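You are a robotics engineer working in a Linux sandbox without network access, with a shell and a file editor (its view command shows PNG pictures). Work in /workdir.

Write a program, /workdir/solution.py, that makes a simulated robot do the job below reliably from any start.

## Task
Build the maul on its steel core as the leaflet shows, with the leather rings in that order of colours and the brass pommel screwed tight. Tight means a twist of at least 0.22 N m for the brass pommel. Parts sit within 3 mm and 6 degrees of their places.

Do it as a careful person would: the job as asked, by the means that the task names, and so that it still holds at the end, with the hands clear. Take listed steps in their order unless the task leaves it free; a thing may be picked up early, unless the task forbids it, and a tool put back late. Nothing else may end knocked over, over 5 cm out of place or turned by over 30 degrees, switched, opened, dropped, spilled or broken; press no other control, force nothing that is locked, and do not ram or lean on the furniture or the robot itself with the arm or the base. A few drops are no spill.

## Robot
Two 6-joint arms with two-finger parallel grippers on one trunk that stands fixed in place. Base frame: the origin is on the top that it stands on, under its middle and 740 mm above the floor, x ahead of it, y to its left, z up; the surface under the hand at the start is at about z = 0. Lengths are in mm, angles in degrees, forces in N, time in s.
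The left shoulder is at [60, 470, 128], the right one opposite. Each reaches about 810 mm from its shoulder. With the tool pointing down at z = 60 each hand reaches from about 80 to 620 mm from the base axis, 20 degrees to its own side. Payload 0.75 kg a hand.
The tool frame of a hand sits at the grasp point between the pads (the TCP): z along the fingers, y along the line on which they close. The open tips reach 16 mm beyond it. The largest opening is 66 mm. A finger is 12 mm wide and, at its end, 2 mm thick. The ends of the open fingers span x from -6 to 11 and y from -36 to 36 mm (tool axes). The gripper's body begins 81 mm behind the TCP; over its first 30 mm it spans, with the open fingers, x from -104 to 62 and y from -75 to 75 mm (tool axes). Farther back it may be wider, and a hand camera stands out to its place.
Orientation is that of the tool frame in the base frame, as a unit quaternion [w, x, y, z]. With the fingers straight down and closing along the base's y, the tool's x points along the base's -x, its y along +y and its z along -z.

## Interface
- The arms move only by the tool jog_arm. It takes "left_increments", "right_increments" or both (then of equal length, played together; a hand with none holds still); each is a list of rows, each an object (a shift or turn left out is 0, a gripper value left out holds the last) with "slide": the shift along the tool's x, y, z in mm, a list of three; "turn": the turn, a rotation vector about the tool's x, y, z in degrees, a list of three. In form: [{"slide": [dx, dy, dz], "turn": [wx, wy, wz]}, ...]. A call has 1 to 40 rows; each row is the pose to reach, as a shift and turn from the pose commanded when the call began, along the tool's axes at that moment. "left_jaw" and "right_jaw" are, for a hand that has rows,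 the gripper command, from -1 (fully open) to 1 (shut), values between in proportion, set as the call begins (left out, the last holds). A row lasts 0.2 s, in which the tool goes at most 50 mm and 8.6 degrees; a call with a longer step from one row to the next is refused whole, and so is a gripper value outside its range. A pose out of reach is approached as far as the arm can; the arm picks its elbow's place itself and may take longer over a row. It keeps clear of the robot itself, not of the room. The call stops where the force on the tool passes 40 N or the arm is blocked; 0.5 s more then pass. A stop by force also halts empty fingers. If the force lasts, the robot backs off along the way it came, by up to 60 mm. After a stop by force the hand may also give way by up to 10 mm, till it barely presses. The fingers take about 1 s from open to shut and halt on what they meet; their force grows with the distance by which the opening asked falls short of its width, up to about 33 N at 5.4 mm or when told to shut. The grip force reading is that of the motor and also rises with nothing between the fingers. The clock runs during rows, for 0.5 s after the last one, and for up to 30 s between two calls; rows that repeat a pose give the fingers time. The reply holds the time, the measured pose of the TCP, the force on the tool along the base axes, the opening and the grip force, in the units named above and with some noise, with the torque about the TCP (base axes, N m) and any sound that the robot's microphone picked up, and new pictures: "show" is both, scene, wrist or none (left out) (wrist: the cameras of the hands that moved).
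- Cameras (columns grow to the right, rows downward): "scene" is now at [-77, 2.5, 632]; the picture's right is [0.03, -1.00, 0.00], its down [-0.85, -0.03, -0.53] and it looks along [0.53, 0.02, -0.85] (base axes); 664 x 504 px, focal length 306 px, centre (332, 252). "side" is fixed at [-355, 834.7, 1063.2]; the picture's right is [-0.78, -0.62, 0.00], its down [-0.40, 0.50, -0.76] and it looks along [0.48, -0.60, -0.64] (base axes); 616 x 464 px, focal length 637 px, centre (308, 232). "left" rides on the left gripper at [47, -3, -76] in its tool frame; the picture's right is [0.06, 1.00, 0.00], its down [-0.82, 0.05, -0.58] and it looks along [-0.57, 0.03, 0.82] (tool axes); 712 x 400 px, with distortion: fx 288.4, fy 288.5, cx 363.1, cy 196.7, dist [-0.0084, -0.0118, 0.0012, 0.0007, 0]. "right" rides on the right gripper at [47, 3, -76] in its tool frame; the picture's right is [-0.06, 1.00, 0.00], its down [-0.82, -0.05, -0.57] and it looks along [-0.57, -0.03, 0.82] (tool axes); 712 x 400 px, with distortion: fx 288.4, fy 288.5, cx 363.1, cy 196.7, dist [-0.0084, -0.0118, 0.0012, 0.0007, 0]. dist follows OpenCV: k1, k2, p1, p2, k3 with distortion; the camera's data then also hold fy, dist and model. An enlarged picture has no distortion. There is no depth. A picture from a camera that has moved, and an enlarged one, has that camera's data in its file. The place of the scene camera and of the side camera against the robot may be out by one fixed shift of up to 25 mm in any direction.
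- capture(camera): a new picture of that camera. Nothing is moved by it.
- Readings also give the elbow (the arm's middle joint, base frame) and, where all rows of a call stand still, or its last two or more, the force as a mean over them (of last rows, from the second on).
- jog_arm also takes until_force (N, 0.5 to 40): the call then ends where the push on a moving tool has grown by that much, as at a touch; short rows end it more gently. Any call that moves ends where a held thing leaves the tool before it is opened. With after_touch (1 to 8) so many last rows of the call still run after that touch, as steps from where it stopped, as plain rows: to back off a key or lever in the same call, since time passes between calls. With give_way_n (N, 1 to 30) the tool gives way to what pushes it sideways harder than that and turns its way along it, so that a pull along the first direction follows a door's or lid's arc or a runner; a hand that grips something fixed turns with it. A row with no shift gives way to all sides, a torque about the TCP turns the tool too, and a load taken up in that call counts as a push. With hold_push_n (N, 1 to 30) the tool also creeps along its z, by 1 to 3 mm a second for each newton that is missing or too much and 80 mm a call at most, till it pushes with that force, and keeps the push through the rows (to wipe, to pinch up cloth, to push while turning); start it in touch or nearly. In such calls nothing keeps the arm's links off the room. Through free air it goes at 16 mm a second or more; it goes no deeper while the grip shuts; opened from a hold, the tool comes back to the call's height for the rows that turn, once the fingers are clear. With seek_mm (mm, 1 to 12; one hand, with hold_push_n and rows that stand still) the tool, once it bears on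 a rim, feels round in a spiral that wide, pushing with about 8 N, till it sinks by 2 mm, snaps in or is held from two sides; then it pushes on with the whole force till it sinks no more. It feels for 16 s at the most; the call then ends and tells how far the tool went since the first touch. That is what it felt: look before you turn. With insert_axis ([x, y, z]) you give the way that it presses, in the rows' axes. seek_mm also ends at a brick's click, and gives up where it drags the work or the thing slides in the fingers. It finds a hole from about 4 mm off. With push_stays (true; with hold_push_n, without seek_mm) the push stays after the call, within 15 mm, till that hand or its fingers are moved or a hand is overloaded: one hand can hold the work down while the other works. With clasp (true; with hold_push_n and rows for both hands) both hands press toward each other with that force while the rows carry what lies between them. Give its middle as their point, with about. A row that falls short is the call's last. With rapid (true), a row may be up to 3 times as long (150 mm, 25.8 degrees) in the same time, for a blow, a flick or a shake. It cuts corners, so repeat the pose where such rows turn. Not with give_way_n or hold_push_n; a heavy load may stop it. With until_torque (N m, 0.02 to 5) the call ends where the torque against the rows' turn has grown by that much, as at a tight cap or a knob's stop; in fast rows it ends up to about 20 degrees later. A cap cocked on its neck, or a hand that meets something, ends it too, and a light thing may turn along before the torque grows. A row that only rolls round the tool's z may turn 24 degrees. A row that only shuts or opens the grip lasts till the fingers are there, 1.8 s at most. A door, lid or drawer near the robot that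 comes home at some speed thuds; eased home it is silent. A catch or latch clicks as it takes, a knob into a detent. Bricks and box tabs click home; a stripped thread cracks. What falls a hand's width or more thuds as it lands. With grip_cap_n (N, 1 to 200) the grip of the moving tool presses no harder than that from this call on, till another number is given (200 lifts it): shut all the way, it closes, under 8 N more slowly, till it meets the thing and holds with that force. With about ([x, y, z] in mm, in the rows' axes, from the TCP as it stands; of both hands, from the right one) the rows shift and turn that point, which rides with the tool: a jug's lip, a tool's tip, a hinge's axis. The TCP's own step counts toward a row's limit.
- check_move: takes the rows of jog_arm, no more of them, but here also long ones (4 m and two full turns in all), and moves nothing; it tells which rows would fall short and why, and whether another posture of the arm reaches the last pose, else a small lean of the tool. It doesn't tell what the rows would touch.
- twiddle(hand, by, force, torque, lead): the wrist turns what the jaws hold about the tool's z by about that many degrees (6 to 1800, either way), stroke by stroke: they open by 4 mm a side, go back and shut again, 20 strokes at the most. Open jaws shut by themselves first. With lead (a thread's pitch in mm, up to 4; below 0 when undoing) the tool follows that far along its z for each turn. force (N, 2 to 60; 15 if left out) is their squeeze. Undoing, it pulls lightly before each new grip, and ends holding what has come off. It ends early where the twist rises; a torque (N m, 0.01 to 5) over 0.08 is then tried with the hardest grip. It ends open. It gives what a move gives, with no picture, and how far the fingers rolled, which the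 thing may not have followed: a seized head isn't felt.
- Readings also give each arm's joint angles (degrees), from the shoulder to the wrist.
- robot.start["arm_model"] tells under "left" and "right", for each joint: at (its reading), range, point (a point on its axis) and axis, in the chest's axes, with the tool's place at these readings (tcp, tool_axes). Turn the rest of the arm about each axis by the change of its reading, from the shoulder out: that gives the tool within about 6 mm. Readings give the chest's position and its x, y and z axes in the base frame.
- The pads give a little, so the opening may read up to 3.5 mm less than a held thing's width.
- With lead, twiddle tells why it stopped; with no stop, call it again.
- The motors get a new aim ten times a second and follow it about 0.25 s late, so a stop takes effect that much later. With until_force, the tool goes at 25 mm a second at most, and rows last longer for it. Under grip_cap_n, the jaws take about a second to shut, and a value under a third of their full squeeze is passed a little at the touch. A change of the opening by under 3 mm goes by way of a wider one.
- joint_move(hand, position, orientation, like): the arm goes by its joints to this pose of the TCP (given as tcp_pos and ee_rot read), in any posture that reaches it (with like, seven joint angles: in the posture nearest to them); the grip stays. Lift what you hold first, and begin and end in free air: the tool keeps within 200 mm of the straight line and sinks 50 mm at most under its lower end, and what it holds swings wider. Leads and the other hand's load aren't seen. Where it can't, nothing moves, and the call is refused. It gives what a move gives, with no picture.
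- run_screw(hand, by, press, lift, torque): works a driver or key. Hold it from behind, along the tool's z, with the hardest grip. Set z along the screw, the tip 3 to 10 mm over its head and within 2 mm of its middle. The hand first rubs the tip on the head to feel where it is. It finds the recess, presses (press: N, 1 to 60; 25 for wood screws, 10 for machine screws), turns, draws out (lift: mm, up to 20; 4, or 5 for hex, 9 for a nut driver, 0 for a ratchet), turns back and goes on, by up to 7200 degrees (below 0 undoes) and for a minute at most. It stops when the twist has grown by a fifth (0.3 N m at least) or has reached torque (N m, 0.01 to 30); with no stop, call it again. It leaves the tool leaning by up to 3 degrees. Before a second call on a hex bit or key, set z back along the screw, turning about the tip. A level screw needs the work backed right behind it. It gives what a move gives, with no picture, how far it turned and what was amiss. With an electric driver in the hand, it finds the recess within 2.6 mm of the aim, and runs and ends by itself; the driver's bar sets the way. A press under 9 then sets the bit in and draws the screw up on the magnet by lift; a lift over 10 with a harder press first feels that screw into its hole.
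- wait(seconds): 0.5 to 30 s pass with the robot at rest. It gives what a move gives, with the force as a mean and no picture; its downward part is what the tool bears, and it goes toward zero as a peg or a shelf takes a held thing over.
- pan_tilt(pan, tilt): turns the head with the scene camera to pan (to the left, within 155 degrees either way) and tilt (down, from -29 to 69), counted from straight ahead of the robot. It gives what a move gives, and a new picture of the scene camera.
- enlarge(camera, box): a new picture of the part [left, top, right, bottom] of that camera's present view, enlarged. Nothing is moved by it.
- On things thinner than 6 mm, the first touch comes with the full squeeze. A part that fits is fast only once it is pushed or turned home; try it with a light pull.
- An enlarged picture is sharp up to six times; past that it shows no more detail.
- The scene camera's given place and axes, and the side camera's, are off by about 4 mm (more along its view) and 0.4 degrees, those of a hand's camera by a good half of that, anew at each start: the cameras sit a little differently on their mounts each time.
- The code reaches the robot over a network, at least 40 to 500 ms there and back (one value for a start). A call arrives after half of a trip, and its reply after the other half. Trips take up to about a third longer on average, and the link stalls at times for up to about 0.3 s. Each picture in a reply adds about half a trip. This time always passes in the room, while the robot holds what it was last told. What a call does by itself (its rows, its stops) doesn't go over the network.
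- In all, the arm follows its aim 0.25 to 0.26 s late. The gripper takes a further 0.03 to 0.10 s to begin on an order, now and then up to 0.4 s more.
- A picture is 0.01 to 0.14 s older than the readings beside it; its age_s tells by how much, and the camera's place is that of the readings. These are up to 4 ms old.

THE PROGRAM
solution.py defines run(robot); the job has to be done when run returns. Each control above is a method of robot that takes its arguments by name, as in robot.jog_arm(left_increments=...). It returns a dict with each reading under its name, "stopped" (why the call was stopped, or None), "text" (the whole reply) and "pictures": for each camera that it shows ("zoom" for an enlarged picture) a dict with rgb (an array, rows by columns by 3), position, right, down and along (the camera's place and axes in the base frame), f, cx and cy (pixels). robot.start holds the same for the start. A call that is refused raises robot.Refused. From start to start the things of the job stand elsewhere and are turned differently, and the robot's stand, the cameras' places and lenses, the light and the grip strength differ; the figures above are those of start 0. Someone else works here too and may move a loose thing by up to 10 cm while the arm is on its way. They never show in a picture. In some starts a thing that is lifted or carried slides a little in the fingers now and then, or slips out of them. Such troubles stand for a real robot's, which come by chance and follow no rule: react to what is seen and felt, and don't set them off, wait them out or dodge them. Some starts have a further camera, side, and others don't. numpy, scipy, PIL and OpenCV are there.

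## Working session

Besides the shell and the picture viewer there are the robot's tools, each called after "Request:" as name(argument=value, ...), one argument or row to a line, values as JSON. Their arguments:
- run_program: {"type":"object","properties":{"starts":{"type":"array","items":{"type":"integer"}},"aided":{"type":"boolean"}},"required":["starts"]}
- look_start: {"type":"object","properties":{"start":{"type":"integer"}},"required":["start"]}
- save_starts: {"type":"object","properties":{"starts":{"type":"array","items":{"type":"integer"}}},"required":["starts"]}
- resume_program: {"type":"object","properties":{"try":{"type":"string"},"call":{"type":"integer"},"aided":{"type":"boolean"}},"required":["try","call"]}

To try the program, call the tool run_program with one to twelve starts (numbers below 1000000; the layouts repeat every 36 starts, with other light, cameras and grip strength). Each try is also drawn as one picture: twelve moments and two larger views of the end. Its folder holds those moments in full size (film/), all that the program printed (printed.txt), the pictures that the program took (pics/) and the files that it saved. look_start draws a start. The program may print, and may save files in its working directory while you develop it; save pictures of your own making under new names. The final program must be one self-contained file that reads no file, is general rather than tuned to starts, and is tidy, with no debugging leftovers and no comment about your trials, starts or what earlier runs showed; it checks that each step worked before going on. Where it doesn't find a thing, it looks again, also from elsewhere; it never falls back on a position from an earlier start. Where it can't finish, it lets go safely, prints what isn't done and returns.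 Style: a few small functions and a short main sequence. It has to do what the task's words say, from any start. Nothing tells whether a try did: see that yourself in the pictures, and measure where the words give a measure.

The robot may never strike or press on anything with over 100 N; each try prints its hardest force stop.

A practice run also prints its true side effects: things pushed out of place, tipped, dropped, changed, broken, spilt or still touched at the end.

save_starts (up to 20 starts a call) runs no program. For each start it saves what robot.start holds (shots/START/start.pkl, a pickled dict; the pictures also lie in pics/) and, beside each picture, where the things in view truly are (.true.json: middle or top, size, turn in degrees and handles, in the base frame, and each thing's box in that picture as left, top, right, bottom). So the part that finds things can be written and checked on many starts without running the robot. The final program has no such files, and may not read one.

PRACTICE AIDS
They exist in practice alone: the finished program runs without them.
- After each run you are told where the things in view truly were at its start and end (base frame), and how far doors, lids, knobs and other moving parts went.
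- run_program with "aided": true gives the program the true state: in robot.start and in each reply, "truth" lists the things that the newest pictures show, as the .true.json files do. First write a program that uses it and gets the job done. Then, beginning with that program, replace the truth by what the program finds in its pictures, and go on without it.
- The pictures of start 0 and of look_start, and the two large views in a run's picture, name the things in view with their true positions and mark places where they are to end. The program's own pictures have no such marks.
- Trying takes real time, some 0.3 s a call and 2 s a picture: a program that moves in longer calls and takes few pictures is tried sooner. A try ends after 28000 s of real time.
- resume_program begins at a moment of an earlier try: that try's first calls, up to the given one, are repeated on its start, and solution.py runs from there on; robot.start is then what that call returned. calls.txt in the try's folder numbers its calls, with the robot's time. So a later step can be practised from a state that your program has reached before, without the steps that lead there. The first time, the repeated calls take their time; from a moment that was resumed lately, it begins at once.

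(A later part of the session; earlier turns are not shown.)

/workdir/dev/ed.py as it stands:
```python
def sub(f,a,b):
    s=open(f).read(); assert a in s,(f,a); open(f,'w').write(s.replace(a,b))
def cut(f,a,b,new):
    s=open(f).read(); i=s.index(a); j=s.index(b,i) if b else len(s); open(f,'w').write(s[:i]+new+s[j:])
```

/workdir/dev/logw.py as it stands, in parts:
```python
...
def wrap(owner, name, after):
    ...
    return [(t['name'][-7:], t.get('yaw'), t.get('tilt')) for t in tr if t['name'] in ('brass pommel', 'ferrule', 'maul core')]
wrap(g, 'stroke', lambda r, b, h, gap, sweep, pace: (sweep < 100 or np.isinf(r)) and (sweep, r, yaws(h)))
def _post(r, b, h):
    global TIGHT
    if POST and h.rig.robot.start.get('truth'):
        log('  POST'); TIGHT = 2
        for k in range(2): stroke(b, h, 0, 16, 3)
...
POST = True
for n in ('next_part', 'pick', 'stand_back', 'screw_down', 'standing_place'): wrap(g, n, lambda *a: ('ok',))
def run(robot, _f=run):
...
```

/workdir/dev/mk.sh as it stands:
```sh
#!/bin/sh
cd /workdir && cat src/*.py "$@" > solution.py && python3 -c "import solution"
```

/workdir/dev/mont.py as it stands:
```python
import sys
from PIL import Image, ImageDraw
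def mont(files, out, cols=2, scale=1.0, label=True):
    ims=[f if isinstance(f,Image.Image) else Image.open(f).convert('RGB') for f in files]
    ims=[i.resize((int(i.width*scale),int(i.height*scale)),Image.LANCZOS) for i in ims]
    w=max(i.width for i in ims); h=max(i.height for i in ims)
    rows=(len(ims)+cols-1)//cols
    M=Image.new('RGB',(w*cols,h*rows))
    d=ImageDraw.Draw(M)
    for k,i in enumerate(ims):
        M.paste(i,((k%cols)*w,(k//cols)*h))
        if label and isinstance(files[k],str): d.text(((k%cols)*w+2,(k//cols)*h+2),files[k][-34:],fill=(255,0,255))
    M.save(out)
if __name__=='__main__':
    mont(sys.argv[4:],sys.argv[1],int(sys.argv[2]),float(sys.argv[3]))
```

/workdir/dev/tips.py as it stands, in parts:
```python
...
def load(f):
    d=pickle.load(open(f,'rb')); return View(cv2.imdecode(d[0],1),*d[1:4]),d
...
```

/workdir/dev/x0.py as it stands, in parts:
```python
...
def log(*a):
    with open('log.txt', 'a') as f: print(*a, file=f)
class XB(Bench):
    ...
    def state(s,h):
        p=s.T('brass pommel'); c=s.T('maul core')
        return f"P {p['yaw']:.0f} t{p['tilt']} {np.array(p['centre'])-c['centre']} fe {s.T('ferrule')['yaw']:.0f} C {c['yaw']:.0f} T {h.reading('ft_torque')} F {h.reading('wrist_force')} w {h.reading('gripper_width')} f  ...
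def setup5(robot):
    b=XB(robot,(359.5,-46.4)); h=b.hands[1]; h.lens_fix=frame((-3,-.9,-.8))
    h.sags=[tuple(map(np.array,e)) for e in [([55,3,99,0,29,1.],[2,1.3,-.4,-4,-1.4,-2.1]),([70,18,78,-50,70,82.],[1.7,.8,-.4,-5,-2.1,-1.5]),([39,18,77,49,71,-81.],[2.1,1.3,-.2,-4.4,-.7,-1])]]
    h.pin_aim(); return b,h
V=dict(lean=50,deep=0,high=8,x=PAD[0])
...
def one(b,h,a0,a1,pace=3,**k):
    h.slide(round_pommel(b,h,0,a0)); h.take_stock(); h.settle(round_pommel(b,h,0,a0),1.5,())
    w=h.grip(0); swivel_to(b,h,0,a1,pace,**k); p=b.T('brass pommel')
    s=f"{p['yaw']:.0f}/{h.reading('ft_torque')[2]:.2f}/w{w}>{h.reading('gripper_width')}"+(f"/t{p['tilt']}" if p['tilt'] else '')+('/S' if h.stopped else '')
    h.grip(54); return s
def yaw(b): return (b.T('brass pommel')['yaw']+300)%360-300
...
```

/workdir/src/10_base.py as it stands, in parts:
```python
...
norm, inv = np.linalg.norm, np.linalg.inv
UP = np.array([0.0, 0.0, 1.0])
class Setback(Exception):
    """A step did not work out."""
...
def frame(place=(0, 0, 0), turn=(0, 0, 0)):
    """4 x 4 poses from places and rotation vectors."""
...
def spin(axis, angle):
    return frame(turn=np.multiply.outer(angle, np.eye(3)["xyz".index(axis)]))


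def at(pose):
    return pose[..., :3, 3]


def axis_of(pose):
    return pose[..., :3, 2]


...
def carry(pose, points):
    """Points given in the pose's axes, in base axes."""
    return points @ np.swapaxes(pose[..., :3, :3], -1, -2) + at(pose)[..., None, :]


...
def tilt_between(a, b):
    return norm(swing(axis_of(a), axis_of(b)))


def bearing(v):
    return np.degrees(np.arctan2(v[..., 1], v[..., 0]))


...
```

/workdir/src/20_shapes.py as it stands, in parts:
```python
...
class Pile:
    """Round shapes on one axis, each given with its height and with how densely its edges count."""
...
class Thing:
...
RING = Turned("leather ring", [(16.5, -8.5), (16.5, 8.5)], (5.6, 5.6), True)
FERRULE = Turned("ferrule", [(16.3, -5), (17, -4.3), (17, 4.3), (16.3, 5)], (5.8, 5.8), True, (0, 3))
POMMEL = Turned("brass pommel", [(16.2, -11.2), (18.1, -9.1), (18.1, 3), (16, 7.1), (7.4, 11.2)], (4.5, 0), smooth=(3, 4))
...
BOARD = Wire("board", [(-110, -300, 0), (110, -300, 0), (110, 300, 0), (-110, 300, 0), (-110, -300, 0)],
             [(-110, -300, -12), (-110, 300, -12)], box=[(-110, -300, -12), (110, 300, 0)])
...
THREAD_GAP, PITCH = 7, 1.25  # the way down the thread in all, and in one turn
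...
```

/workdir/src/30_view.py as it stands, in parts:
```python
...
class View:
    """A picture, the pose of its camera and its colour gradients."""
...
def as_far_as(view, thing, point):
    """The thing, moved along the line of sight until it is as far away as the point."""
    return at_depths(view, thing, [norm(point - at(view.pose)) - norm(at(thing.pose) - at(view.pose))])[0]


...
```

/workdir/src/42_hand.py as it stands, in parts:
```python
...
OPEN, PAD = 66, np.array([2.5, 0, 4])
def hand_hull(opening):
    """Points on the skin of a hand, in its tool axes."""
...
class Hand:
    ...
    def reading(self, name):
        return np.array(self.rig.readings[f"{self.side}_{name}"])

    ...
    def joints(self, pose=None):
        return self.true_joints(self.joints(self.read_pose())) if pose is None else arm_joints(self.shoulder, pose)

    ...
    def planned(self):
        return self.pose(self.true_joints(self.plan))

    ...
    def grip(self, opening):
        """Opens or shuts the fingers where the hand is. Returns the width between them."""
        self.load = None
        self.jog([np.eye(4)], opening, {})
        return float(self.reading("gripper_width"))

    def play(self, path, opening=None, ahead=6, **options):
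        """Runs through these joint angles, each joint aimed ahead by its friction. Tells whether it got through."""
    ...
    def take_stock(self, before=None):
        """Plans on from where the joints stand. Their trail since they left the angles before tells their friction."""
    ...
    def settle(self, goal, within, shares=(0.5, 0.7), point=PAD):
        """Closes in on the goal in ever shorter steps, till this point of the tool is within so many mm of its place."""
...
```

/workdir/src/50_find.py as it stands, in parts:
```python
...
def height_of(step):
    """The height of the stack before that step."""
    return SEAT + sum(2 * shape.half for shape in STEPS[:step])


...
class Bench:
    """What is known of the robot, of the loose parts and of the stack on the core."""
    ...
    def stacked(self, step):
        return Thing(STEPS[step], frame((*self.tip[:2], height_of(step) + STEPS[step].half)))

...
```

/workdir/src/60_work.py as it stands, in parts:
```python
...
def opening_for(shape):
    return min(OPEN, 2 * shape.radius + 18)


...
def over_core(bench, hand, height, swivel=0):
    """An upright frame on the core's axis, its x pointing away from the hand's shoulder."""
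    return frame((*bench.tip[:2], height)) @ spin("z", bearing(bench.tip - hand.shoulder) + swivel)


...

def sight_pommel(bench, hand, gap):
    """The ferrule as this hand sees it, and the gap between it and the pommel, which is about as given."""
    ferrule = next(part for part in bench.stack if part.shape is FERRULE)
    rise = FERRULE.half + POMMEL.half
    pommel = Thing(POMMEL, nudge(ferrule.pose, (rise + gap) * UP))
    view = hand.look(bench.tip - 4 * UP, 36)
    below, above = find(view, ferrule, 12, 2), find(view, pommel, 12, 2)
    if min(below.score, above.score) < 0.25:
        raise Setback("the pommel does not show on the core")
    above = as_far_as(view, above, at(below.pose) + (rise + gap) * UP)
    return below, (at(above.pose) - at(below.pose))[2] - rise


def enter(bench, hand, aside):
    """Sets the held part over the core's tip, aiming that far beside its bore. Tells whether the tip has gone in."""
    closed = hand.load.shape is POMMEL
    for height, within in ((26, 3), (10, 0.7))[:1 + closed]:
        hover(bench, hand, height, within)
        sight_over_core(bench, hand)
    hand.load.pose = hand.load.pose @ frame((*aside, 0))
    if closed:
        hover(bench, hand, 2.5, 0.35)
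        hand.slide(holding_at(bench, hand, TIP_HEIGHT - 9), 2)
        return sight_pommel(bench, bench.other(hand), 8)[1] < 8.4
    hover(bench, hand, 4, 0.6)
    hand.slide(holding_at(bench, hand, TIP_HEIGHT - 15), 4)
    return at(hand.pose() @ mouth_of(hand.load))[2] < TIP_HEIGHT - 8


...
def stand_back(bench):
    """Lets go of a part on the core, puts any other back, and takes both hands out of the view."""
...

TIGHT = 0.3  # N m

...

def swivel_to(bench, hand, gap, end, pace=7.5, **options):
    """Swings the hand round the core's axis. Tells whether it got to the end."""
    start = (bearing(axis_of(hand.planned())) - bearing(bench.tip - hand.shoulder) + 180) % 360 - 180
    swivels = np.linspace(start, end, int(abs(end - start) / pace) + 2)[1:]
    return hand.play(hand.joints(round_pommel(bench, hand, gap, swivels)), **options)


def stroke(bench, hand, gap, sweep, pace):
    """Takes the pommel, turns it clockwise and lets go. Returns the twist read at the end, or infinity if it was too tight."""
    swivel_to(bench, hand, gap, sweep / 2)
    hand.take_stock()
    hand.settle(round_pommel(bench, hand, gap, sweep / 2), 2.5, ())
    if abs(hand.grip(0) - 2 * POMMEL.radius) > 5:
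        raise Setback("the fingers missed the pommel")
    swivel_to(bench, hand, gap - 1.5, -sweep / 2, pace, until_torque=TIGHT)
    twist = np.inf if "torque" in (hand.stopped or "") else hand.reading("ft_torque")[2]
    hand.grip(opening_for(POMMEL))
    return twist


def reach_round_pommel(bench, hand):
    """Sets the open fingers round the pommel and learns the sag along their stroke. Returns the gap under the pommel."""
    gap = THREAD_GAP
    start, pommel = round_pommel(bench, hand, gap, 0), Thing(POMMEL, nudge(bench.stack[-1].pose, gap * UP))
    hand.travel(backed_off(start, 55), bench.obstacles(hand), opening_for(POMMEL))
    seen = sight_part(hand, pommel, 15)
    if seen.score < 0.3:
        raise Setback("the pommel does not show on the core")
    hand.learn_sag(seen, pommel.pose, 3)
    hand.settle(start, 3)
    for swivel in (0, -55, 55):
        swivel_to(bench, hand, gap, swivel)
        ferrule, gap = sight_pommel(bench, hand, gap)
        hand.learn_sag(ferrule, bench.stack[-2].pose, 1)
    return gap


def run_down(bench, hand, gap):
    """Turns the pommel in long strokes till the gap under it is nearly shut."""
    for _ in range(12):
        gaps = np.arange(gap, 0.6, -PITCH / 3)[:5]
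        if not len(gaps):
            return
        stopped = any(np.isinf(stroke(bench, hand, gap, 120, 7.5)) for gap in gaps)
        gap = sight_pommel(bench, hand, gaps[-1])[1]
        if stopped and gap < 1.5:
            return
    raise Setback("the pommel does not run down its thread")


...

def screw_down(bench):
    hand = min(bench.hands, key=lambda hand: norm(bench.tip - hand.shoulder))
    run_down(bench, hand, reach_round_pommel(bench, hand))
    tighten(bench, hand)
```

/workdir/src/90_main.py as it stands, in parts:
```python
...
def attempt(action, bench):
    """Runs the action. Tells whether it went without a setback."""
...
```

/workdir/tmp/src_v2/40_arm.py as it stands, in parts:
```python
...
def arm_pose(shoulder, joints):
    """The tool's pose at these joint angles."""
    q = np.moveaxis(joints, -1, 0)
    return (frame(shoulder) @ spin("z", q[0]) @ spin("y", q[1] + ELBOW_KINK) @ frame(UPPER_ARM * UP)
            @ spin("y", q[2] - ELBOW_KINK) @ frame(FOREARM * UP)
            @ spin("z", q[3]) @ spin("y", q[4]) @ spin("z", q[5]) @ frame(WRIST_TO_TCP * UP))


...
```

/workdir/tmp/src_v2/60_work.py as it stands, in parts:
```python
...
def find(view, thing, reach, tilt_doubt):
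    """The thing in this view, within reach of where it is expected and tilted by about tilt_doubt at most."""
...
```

```bash
cd /workdir; cat runs/036_start5/log.txt
```

```text
{} 3 -73.0 -89/0.36/w34.6>33.7/t1 -97/0.36/w34.6>32.7/t1 -103/0.32/w34.6>32.3/t2 fe -167.0 [ 61.   5.  98. -30.  34.  39.]
{} 7.5 -97.0 -105/0.24/w34.6>32.3/t2 -111/0.23/w35.0>32.7/t2 -117/0.12/w34.6>33.3/t2 fe -167.0 [ 61.   4.  98. -30.  34.  40.]
{'high': 11} 3 -80.0 -100/0.44/w35.0>35.3 -100/0.28/w35.6>32.3/t3 -101/0.29/w35.6>32.3/t2 fe -166.0 [ 61.   5.  97. -29.  34.  38.]
{'high': 5} 3 -84.0 -107/0.16/w34.0>32.7/t1 -121/0.28/w33.7>33.3/t1 -139/0.19/w33.7>32.3/t1 fe -169.0 [ 61.   5.  99. -31.  33.  40.]
{'deep': -8} 3 -99.0 -103/0.49/w36.3>35.3 -104/0.53/w36.0>35.3 -104/0.50/w36.0>35.3/t1 fe -169.0 [ 61.   3.  99. -30.  34.  40.]
{'deep': 8} 3 -79.0 -98/0.45/w31.7>32.0/t1 -98/0.44/w32.7>30.7/t2 -98/0.40/w33.0>30.7/t3 fe -168.0 [ 60.   6.  97. -30.  33.  40.]
{'deep': 16, 'high': 10} 3 -75.0 -94/0.42/w30.4>30.7/t1 -97/0.41/w31.4>30.0/t2 -97/0.43/w31.4>30.0/t2 fe -168.0 [ 60.   7.  96. -29.  32.  39.]
{'deep': 26, 'high': 12} 3 -80.0 -95/0.41/w29.0>28.7/t1 -96/0.40/w29.7>28.4/t2 -97/0.41/w29.7>28.1/t2 fe -168.0 [ 60.   8.  95. -29.  32.  39.]
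{'lean': 30} 3 -80.0 -102/0.42/w35.0>35.3 -116/0.13/w34.3>33.3/t1 -116/0.15/w35.0>33.7/t1 fe -170.0 [ 58.  13.  78. -10.  61.  22.]
{'lean': 15} 3 -80.0 -103/0.48/w35.0>35.3 -118/0.21/w34.3>34.0/t1 -117/0.15/w35.3>33.0/t2 fe -167.0 [56. 24. 58. -5. 83. 16.]
{'lean': 15, 'deep': -8} 3 -73.0 -102/0.48/w35.6>35.6 -103/0.46/w36.6>35.3 -103/0.47/w36.6>35.3 fe -161.0 [56. 23. 57. -4. 86. 16.]
{'lean': 8, 'deep': -8} 3 -78.0 -104/0.51/w35.3>35.3 -105/0.39/w36.3>35.3 -105/0.41/w36.3>35.3 fe -161.0 [56. 30. 44. -2. 97. 15.]
{'lean': 62} 3 -77.0 -87/0.30/w35.0>33.7/t2 -93/0.46/w34.3>32.7/t2 -96/0.42/w34.3>32.3/t2 fe -160.0 [ 62.   2. 107. -62.  22.  71.]
```

```bash
cd /workdir && cat > /tmp/e4.py <<'EOF'
exec(open('dev/ed.py').read())
f='src/60_work.py'
cut(f,'def sight_pommel','def enter(','''def sight_pommel(bench, hand, gap):
    """The ferrule as this hand sees it, and the gap between it and the pommel, which is about as given."""
    view, ferrule, rise = hand.look(bench.tip - 10 * UP, 40), bench.stacked(8), FERRULE.half + POMMEL.half
    below = (RING, -RING.half - FERRULE.half, 1), (FERRULE, 0, 1)
    whole = find(view, replace(ferrule, shape=Pile(*below, (POMMEL, rise + gap, 1))), 12, 2)
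    ferrule = find(view, replace(whole, shape=Pile(*below)), 4, 2)
    expected = Thing(POMMEL, ferrule.pose @ frame((rise + gap) * UP))
    pommel = as_far_as(view, find(view, expected, 7, 2), at(expected.pose))
    if min(ferrule.score, pommel.score) < 0.3:
        raise Setback("the pommel does not show on the core")
    return ferrule, (at(pommel.pose) - at(ferrule.pose))[2] - rise


''')
cut(f,'TIGHT = 0.3','def swivel_to','''TIGHT = 0.22  # N m


def round_pommel(bench, hand, gap, swivel):
    """The tool's pose with its very tips at the pommel's flutes, since they pass on the most twist."""
    return over_core(bench, hand, height_of(9) + gap + 9, swivel) @ spin("y", 135) @ frame((-PAD[0], 0, -8))


''')
cut(f,'def swivel_to','def reach_round','''def swivel_to(bench, hand, gap, end, pace=7.5, **options):
    """Swings the hand round the core's axis."""
    start = (bearing(axis_of(hand.planned())) - bearing(bench.tip - hand.shoulder) + 180) % 360 - 180
    swivels = np.linspace(start, end, int(abs(end - start) / pace) + 2)[1:]
    hand.play(hand.joints(round_pommel(bench, hand, gap, swivels)), **options)


def stroke(bench, hand, gap, sweep):
    """Takes the pommel, turns it clockwise and lets go. Returns the twist read at the end, or infinity at a stop."""
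    swivel_to(bench, hand, gap, sweep - 55)
    hand.take_stock()
    hand.settle(round_pommel(bench, hand, gap, sweep - 55), 2.5, ())
    if abs(hand.grip(0) - 2 * POMMEL.radius) > 5:
        raise Setback("the fingers missed the pommel")
    swivel_to(bench, hand, gap - 1, -55, 2 + sweep / 22, until_torque=1.6 * TIGHT)
    twist = np.inf if "torque" in (hand.stopped or "") else hand.reading("ft_torque")[2]
    hand.grip(opening_for(POMMEL))
    return twist


''')
sub(f,'for swivel in (0, -55, 55):','for swivel in (0, -50, 60):')
cut(f,'def run_down','','''def screw_down(bench):
    """Runs the pommel down in long strokes, and goes on in short ones till three in a row find it tight."""
    hand = min(bench.hands, key=lambda hand: norm(bench.tip - hand.shoulder))
    gap, friction, firm = reach_round_pommel(bench, hand), [0.2], 0
    for count in range(1, 41):
        sweep = 25 if firm else 60 if gap < 0.4 else 120
        twist = stroke(bench, hand, gap, sweep)
        firm = firm + 1 if twist > np.median(friction) + TIGHT else 0
        if not firm:
            friction.append(twist)
            gap = max(gap - PITCH * sweep / 360, 0)
        if firm >= 3 or count % 5 == 0:
            gap = max(sight_pommel(bench, hand, gap)[1], 0)
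        if firm >= 3 and gap < 1.5:
            return
    raise Setback("the pommel does not come tight")
''')
EOF
python3 /tmp/e4.py; cat > dev/t6.py <<'EOF'
"sight_pommel on saved views"
exec(open('/workdir/dev/dv.py').read())
class H:
    def look(s,*a): return s.v
for d in sorted(glob.glob(f'/workdir/runs/{sys.argv[2]}*'))[int(sys.argv[1])::2]:
    out=[]; fs=sorted(glob.glob(d+'/v*.pkl'))
    for f,g in zip(fs,fs[1:]):
        D=pickle.load(open(f,'rb'))
        if not(D[9].startswith('sight_pommel') and D[4]=='ferrule'): continue
        E=pickle.load(open(g,'rb')); gap=max(at(E[5])[2]-231.2,0)
        h=H(); h.v=View(cv2.imdecode(D[0],1),*D[1:4]); b=Bench.__new__(Bench); b.board=Thing(BOARD,frame((*at(D[5])[:2],12))); b.step=10
        tz=[t['centre'][2]-231 for t in D[10] if t['name']=='brass pommel']
        try: fe,g=sight_pommel(b,h,gap); out.append(f'{tz[0]:.0f}:{g:.1f}({fe.score:.1f},{tilt_between(fe.pose,np.eye(4)):.0f})')
        except Setback: out.append(f'{tz}:X')
    print(d[-2:],*out)
EOF
(python3 dev/t6.py 0 034 > tmp/a0.txt & python3 dev/t6.py 1 034 > tmp/a1.txt; wait); cat tmp/a0.txt tmp/a1.txt; grep -h -E 'enter False' runs/034*/log.txt | cut -c1-100
```

```text
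t1 9:8.3(0.7,1) 7:7.0(0.5,0) 7:7.1(0.5,1) 7:7.2(0.5,0) 5:5.1(0.4,1) 3:3.4(0.4,1) 1:0.8(0.4,1) 1:0.5(0.4,1) 0:-0.1(0.4,1)
13 8:5.8(0.6,6) 7:7.1(0.5,1) 7:6.9(0.6,1) 7:7.0(0.5,1) 5:4.9(0.5,1) 3:3.1(0.4,1) 1:0.4(0.4,2) 0:0.1(0.4,1)
17
19 8:6.1(0.6,5) 7:7.0(0.5,1) 7:7.3(0.5,1) 7:7.1(0.5,0) 5:5.0(0.5,1) 3:2.8(0.4,1) 1:0.6(0.4,1) 0:-0.4(0.4,2) 0:-0.7(0.4,1) 0:-0.1(0.4,0)
36 8:6.3(0.5,1) 7:7.1(0.5,0) 7:6.9(0.5,1) 7:6.9(0.5,2) 5:4.9(0.5,0) 3:2.8(0.4,0) 1:1.1(0.4,2) 1:0.4(0.4,1) 0:-0.5(0.4,1)
t6 8:7.4(0.6,0) 7:7.2(0.5,1) 7:7.1(0.5,1) 7:6.8(0.5,1) 5:5.3(0.4,1) 3:2.8(0.5,1) 1:0.5(0.4,1) 0:-0.4(0.4,3) 0:-0.7(0.4,2) 0:-0.3(0.4,1) 0:0.1(0.4,1)
12 8:6.6(0.6,4) 7:7.1(0.5,0) 7:7.3(0.5,2) 7:7.1(0.5,0) 5:5.1(0.5,1) 3:3.3(0.4,1) 1:0.6(0.4,2) 1:0.7(0.3,1) 0:0.1(0.4,0)
15 8:7.4(0.6,1) 7:7.0(0.5,0) 7:7.1(0.5,1) 7:7.0(0.5,0) 5:5.0(0.5,1) 3:2.9(0.4,1) 1:0.9(0.4,0) 1:0.8(0.4,0) 0:0.1(0.4,1)
18 8:6.6(0.6,5) 7:7.0(0.5,1) 7:7.1(0.5,2) 7:7.3(0.5,1) 5:4.8(0.4,2) 3:3.0(0.4,2) 1:0.4(0.4,3) 0:-0.7(0.4,2)
t2 8:7.3(0.6,1) 7:7.2(0.5,0) 7:7.1(0.5,0) 7:7.1(0.5,0) 5:4.9(0.5,0) 3:2.9(0.5,1) 1:0.6(0.4,0) 0:-0.9(0.5,2) 0:-0.5(0.4,0) 0:0.7(0.4,3) [1.0]:X
t5 8:7.1(0.5,1) 7:7.0(0.5,1) 7:7.1(0.5,3) 7:6.9(0.5,3) 5:5.0(0.5,1) 3:3.0(0.4,1) 1:0.4(0.4,0) 0:-0.1(0.4,2) 0:0.3(0.4,2) 0:0.4(0.4,1)
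t7
```

```bash
cd /workdir && python3 - <<'EOF'
exec(open('dev/ed.py').read())
sub('src/60_work.py','if min(ferrule.score, pommel.score) < 0.3:','if ferrule.score < 0.22 or pommel.score < 0.3:')
EOF
python3 dev/t6.py 0 033_start4; cat > dev/x1.py <<'EOF'
def stroke(b,h,gap,sweep,_f=stroke):
    r=_f(b,h,gap,sweep); log('  stroke',round(gap,1),sweep,r,b.state(h)[:48]); return r
def run(robot):
    b,h=setup5(robot); V.update(lean=45,deep=-8,high=9)
    for k in range(2): swivel_to(b,h,0,-55); log(one(b,h,-55,60,7.5))
    stand_back(b)
    log(attempt(screw_down,b))
    for v in (dict(deep=-8),dict(deep=-4),dict(deep=-12),dict(high=12),dict(high=6)):
        V.update(lean=45,deep=-8,high=9); swivel_to(b,h,0,-20); one(b,h,-20,10)
        V.update(v); swivel_to(b,h,0,65); y=yaw(b); log(v,y,one(b,h,65,-55,7.5),one(b,h,-30,-55))
EOF
dev/mk.sh dev/x0.py dev/x1.py
```

```text
t4 11:10.2(0.7,1) 11:10.2(0.7,1) 8:7.3(0.7,1) 7:6.8(0.3,1) 7:6.9(0.3,0) 7:-2.4(0.4,1) 7:7.1(0.5,1) 7:7.1(0.5,0) 5:5.3(0.5,1) 3:2.7(0.4,2) 1:1.8(0.4,2) 1:0.4(0.4,1) 0:-0.8(0.4,2) 0:-0.4(0.4,0)
```

Request:
resume_program(
  try="034_start5",
  call=522,
  aided=true,
)

```text
start 5: the program ran to its end; ended at 1166 s after 177 calls; force stops 1, the hardest at 40 N; side effects: none; picture: runs/037_start5/film.png
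truly, at the start (base frame, mm): maul head middle [192.0, 41.0, 27.0], turned -97.0 degrees; brass guard middle [245.0, -336.0, 17.0], turned -58.0 degrees; leather grip ring middle [407.0, 31.0, 21.0], turned 24.0 degrees; leather grip ring middle [223.0, -186.0, 9.0], turned 53.0 degrees; leather grip ring middle [422.0, -151.0, 21.0], turned 178.0 degrees; leather grip ring middle [291.0, -140.0, 21.0], turned -167.0 degrees; leather grip ring middle [480.0, -249.0, 16.0], turned -140.0 degrees; leather grip ring middle [434.0, -90.0, 21.0], turned 46.0 degrees; ferrule middle [429.0, 261.0, 14.0], turned 31.0 degrees; brass pommel middle [366.0, -206.0, 23.0], turned -90.0 degrees; maul core middle [360.0, -45.0, 122.0], turned -90.0 degrees; maul kit board middle [360.0, -45.0, 12.0], turned -90.0 degrees; leaflet middle [595.0, 190.0, 133.0], turned -93.0 degrees; polishing cloth middle [355.0, 433.0, 15.0], its own corners [[396.0, 379.0, 1.0], [434.0, 504.0, 1.0], [428.0, 505.0, 1.0], [255.0, 462.0, 1.0]], 36% lying open
truly, at the end (base frame, mm): maul head middle [341.0, 0.0, 63.0], turned 137.0 degrees; brass guard middle [335.0, 6.0, 105.0], turned 173.0 degrees; leather grip ring middle [333.0, 8.0, 120.0], turned 13.0 degrees; leather grip ring middle [331.0, 10.0, 136.0], turned -99.0 degrees; leather grip ring middle [328.0, 12.0, 153.0], turned -166.0 degrees; leather grip ring middle [326.0, 15.0, 170.0], turned -166.0 degrees; leather grip ring middle [323.0, 17.0, 186.0], turned -99.0 degrees; leather grip ring middle [321.0, 19.0, 203.0], turned 9.0 degrees; ferrule middle [319.0, 21.0, 216.0], turned -165.0 degrees; brass pommel middle [316.0, 23.0, 232.0], turned -110.0 degrees; maul kit board middle [347.0, -6.0, 12.0], turned -91.0 degrees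; polishing cloth middle [355.0, 433.0, 15.0], its own corners [[396.0, 379.0, 1.0], [434.0, 504.0, 1.0], [428.0, 505.0, 1.0], [255.0, 462.0, 1.0]], 36% lying open; leaflet middle [595.0, 190.0, 133.0], turned -93.0 degrees
```

```bash
cd /workdir; cat runs/037_start5/log.txt
```

```text
67/-0.29/w36.3>36.0/t1
-176/-0.20/w35.0>35.0/t1
  stroke 0.8 120 0.11 P 68 t0 [360. -45. 232.] fe -164 C 0 T [0.16 0.1
  stroke 0.4 60 0.22 P 7 t0 [360. -45. 231.] fe -166 C 0 T [ 0.07 -0.
  stroke 0.1 60 0.2 P -53 t0 [360. -45. 231.] fe -166 C 0 T [0.26 0.
  stroke 0 60 inf P -107 t0 [360. -45. 231.] fe -166 C 0 T [ 0.18 
  stroke 0 25 0.64 P -107 t0 [360. -45. 231.] fe -166 C 0 T [0.27 0
  stroke 0 25 0.65 P -107 t0 [360. -45. 231.] fe -166 C 0 T [0.26 0
True
{'deep': -8} -104.0 -108/-0.10/w35.6>0.0/t8/S -108/-0.18/w28.4>0.0/t8/S
{'deep': -4} -108.0 -108/-0.09/w30.0>0.0/t10/S -108/0.32/w29.0>26.7/t9
{'deep': -12} -108.0 -109/0.31/w0.0>0.0/t11 -110/0.16/w0.0>0.0/t12
{'high': 12} -110.0 -110/0.14/w0.0>0.0/t12 -110/0.21/w0.0>0.0/t12
{'high': 6} -110.0 -110/0.18/w0.0>0.0/t12 -110/0.18/w0.0>0.0/t12
```

```bash
cd /workdir && python3 - <<'EOF'
exec(open('dev/ed.py').read())
f='src/60_work.py'
sub(f,'sweep = 25 if firm else 60 if gap < 0.4 else 120','sweep = 20 if firm else 36 if gap < 0.9 else 120')
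sub(f,'1.6 * TIGHT','1.4 * TIGHT')
sub(f,'range(1, 41)','range(1, 46)')
sub(f,'8)[1] < 8.4','8)[1] < 8.8')
g='dev/logw.py'
sub(g,'lambda r, b, h, gap, sweep, pace:','lambda r, b, h, gap, sweep:')
cut(g,'def _post(','for n in (',"""def _post(r, b):
    global TIGHT
    h = min(b.hands, key=lambda hand: norm(b.tip - hand.shoulder))
    if POST and h.rig.robot.start.get('truth'):
        log('  POST'); TIGHT = 2
        for k in range(2): stroke(b, h, 0, 16)
wrap(g, 'screw_down', _post)
POST = True
""")
EOF
grep -hE 'TEXT|PIN|REFU' runs/034*/log.txt | cut -c1-200 | head -20; grep -E 'STOP' runs/034*/log.txt | grep -v torque | cut -c1-170; grep -E 'travel OFF' runs/034*/log.txt | awk '$NF>3' | cut -c1-100 | head; grep -E 'settle \w+ False' runs/034*/log.txt | cut -c1-100 | head -20; awk '/===== 0/{f=1} /===== 1/{f=0} f' runs/034_start15/log.txt | cut -c1-180 | grep -vE 'find_tip|shows_st' | head -36
```

```text
  46   88.6    TEXT left hand out of reach, approached as far as the arm can: row 1 (row 1: the arm would meet the robot's body; short by 6.0 mm and 0.0 degrees)
  46   88.6    PIN
  48   90.6    TEXT left hand out of reach, approached as far as the arm can: row 1 (row 1: the arm would meet the robot's body; short by 12.0 mm and 2.0 degrees)
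  48   90.6    PIN
  50   92.5    TEXT left hand out of reach, approached as far as the arm can: row 1 (row 1: the arm would meet the robot's body; short by 12.0 mm and 2.0 degrees)
  50   92.5    PIN
  52   94.5    TEXT left hand out of reach, approached as far as the arm can: row 1 (row 1: the arm would meet the robot's body; short by 13.0 mm and 2.0 degrees)
  52   94.5    PIN
  54   96.4    TEXT left hand out of reach, approached as far as the arm can: row 1 (row 1: the arm would meet the robot's body; short by 14.0 mm and 2.0 degrees)
  54   96.4    PIN
  54   96.4    REFUSED it found no way there; nothing moved
  70  123.3    TEXT left hand out of reach, approached as far as the arm can: row 2 (row 2: the arm would meet the robot's body; short by 3.0 mm and 0.0 degrees)
  70  123.3    PIN
  72  125.4    TEXT left hand out of reach, approached as far as the arm can: row 1 (row 1: the arm would meet the robot's body; short by 5.0 mm and 0.0 degrees)
  72  125.4    PIN
  74  127.4    TEXT left hand out of reach, approached as far as the arm can: row 1 (row 1: the arm would meet the robot's body; short by 5.0 mm and 0.0 degrees)
  74  127.4    PIN
  74  127.4    REFUSED it found no way there; nothing moved
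  75  128.6    TEXT left hand out of reach, approached as far as the arm can: row 1 (row 1: the arm would meet the robot's body; short by 5.0 mm and 0.0 degrees)
  75  128.6    PIN
runs/034_start17/log.txt: 381  738.7    STOP stopped in row 1 (right hand): the held thing left the tool; the commanded pose is now the measured one ['right']
runs/034_start2/log.txt: 663 1318.6    STOP stopped in row 17 (right hand): the held thing left the tool; the commanded pose is now the measured one ['right']
runs/034_start12/log.txt:  91  159.1   settle right False [  0.6   2.6 -14.2] 1.6
runs/034_start15/log.txt:  54   96.4   settle left False [  9.3  -3.2 -21.7] 0.2
runs/034_start15/log.txt:  75  128.6   settle left False [ 2.8 -0.6 -4.6] 0.4
runs/034_start5/log.txt: 385  599.5   settle right False [ 0.1  1.4 -1.2] 3.3
  40   75.1   plan_grasp ===== 0 head left [-103.   -6.  158.   57.   56.   34.] lean 45
  42   83.5      d009 sight_part<pick left head 0.82 exp [185.  299.5  27. ] off [-1.  -1.3  1.1] 0.3 true [183. 300.  26.] tilt 90 core tilt 0 0.3s
  42   83.5   learn_sag left [-109.  -17.  155.   47.   68.   45.] [-0.4  0.9 -0.4  0.9 -1.   1. ]
  44   87.0   settle left True [ 1.4 -1.4 -4.1] 0.3
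  45   87.0      d010 sight_part<pick left head 0.80 exp [185.  299.5  27. ] off [ 0.5 -0.1 -0. ] 0.1 true [183. 300.  26.] tilt 90 core tilt 0 0.3s
  45   87.0   learn_sag left [-106.  -13.  157.   51.   62.   41.] [-0.6  0.9 -0.4  0.7 -1.   1.1]
  46   88.6    TEXT left hand out of reach, approached as far as the arm can: row 1 (row 1: the arm would meet the robot's body; short by 6.0 mm and 0.0 degrees)
  46   88.6    PIN
  48   90.6    TEXT left hand out of reach, approached as far as the arm can: row 1 (row 1: the arm would meet the robot's body; short by 12.0 mm and 2.0 degrees)
  48   90.6    PIN
  50   92.5    TEXT left hand out of reach, approached as far as the arm can: row 1 (row 1: the arm would meet the robot's body; short by 12.0 mm and 2.0 degrees)
  50   92.5    PIN
  52   94.5    TEXT left hand out of reach, approached as far as the arm can: row 1 (row 1: the arm would meet the robot's body; short by 13.0 mm and 2.0 degrees)
  52   94.5    PIN
  54   96.4    TEXT left hand out of reach, approached as far as the arm can: row 1 (row 1: the arm would meet the robot's body; short by 14.0 mm and 2.0 degrees)
  54   96.4    PIN
  54   96.4    REFUSED it found no way there; nothing moved
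  54   96.4   settle left False [  9.3  -3.2 -21.7] 0.2
  55   98.5   grip left 0 48.2 32.2
  56  100.1   grip left 66 65.9 0.0
  57  101.7   SETBACK in pick the fingers did not take the head squarely
  57  101.7   travel OFF right [-6.8 -1.6  8.5] 1.4
  58  106.7   stand_back ok
  61  106.7   check_stack False 0 core tilt 0
  63  106.7   survey head 96 [360.5   3.8 231. ] 10 {0: ([186, 302, 27], 90, 2.8), 1: ([370, -101, 19], 0, 2.0), 2: ([438, -58, 20], 0, 1.9), 3: ([312, -182, 20], 0, 2.3), 4: ([261
  63  106.7   next_part ok
  63  106.7   plan_grasp ===== 0 head left [-102.   -3.  155.   53.   59.   46.] lean 45
  65  116.9      d014 sight_part<pick left head 0.82 exp [186.  302.3  27. ] off [-0.8  0.  -0.3] 0.2 true [184. 302.  26.] tilt 90 core tilt 0 0.4s
  65  116.9   learn_sag left [-107.  -11.  151.   45.   70.   54.] [-0.5  0.9 -0.4  0.9 -0.9  1.1]
  67  120.3   settle left True [ 1.4 -1.4 -2.3] 0.5
  68  120.3      d015 sight_part<pick left head 0.79 exp [186.  302.3  27. ] off [ 0.4 -0.4 -0.1] 0.1 true [184. 302.  26.] tilt 90 core tilt 0 0.4s
  68  120.3   learn_sag left [-105.   -9.  153.   48.   65.   52.] [-0.6  0.9 -0.4  0.8 -0.8  1.1]
  70  123.3    TEXT left hand out of reach, approached as far as the arm can: row 2 (row 2: the arm would meet the robot's body; short by 3.0 mm and 0.0 degrees)
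  70  123.3    PIN
  72  125.4    TEXT left hand out of reach, approached as far as the arm can: row 1 (row 1: the arm would meet the robot's body; short by 5.0 mm and 0.0 degrees)
  72  125.4    PIN
```

```bash
cd /workdir && python3 - <<'EOF'
import sys; sys.path.insert(0,'dev')
exec(open('/workdir/dev/dv.py').read())
H=hand_hull(66)
for j in ([-105,-9,153,48,65,52],[-106,-13,157,51,62,41],[-102,-3,155,53,59,46],[-103,-6,158,57,56,34],[-34,-14,148,-1,49,-133],[-1.8,6,140.4,-59,55,-42]):
    P=carry(arm_pose(np.zeros(3),np.array(j,float)),H); r=norm(P[:,:2],axis=1); i=r.argmin(); k=norm(P,axis=1).argmin()
    print(j,r[i].round(),P[i],H[i],norm(P[k]).round())
EOF
awk '/===== 1/{f=1} /===== 2/{f=0} f' runs/034_start12/log.txt | cut -c1-150 | tail -12;  grep -h -E ' thread ' runs/034*/log.txt | sed -E 's/.*thread \[([^]]*)\].*/\1/' | awk '{printf "%d ",$3}'
```

```text
[-105, -9, 153, 48, 65, 52] 97.0 [  7.1 -96.3  -4.1] [ -24.  -77. -108.] 97.0
[-106, -13, 157, 51, 62, 41] 85.0 [  5.2 -84.7 -18. ] [ -24.  -77. -108.] 87.0
[-102, -3, 155, 53, 59, 46] 96.0 [ 16.9 -94.5 -28.9] [ -24.  -77. -108.] 100.0
[-103, -6, 158, 57, 56, 34] 90.0 [ 12.9 -89.  -41.8] [ -24.  -77. -108.] 98.0
[-34, -14, 148, -1, 49, -133] 122.0 [122.1  -4.2  19.5] [-112.   22. -118.] 124.0
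[-1.8, 6, 140.4, -59, 55, -42] 183.0 [176.2 -48.8 -40.2] [ -24.   77. -108.] 187.0
  95  167.8      d023 sight_over_core<g left brass guard 0.71 exp [309.1  52.7 281. ] off [-4.3 -0.6 -0.2] 0.6 true [305.  52. 281.] tilt 1 core tilt 
  95  167.8   sight_over_core [13.2  0.9 14.1] [-31.7   1.9 -47.7] now [305.3  51.5 280.5]
  98  172.8   settle right True [ 0.6 -0.   0. ] 0.6
  99  174.4   enter True (0, 0) [  0.5  -1.7 -13. ] [14.3 24.7  7. ]
 102  179.1   settle right True [-0.4  0.7 -5.5] 0.5
 102  179.1   thread [ 0.5 -0.6 40.9] [0.6 2.3 7.5]
 103  180.2   grip right 62.0 62.0 0.1
 106  189.1   stand_back ok
 107  189.1      d024 shows_stacked<<genexpr> scene brass guard 0.81 exp [310.1  54.8 101. ] off [ 0.5 -0.1 -0.1] 0.1 true [310.  55. 101.] tilt 0 cor
 107  189.1   check_stack True 2 core tilt 0
 108  189.1   survey head 96 [310.1  54.8 231. ] 8 {2: ([348, 279, 20], 0, 2.1), 3: ([341, 124, 20], 0, 2.2), 4: ([447, -75, 8], 0, 2.1), 5: ([362, 38
 108  189.1   next_part ok
74 45 7 8 5 4 3 5 5 8 34 40 6 15 6 5 3 6 6 5 39 7 6 6 5 3 5 5 8 7 29 39 26 13 6 5 4 1 7 6 74 9 23 6 5 4 3 4 6 28 10 24 6 4 5 2 7 6 9 30 40 5 7 4 4 4 5 6 9 30 7 6 6 6 7 3 0 1 7 27 7 6 6 3 5 3 3 6 4 32 35 1 5 7 2 2 4 7 4 44 6 28 6 5 5 3 5 4 6 
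```

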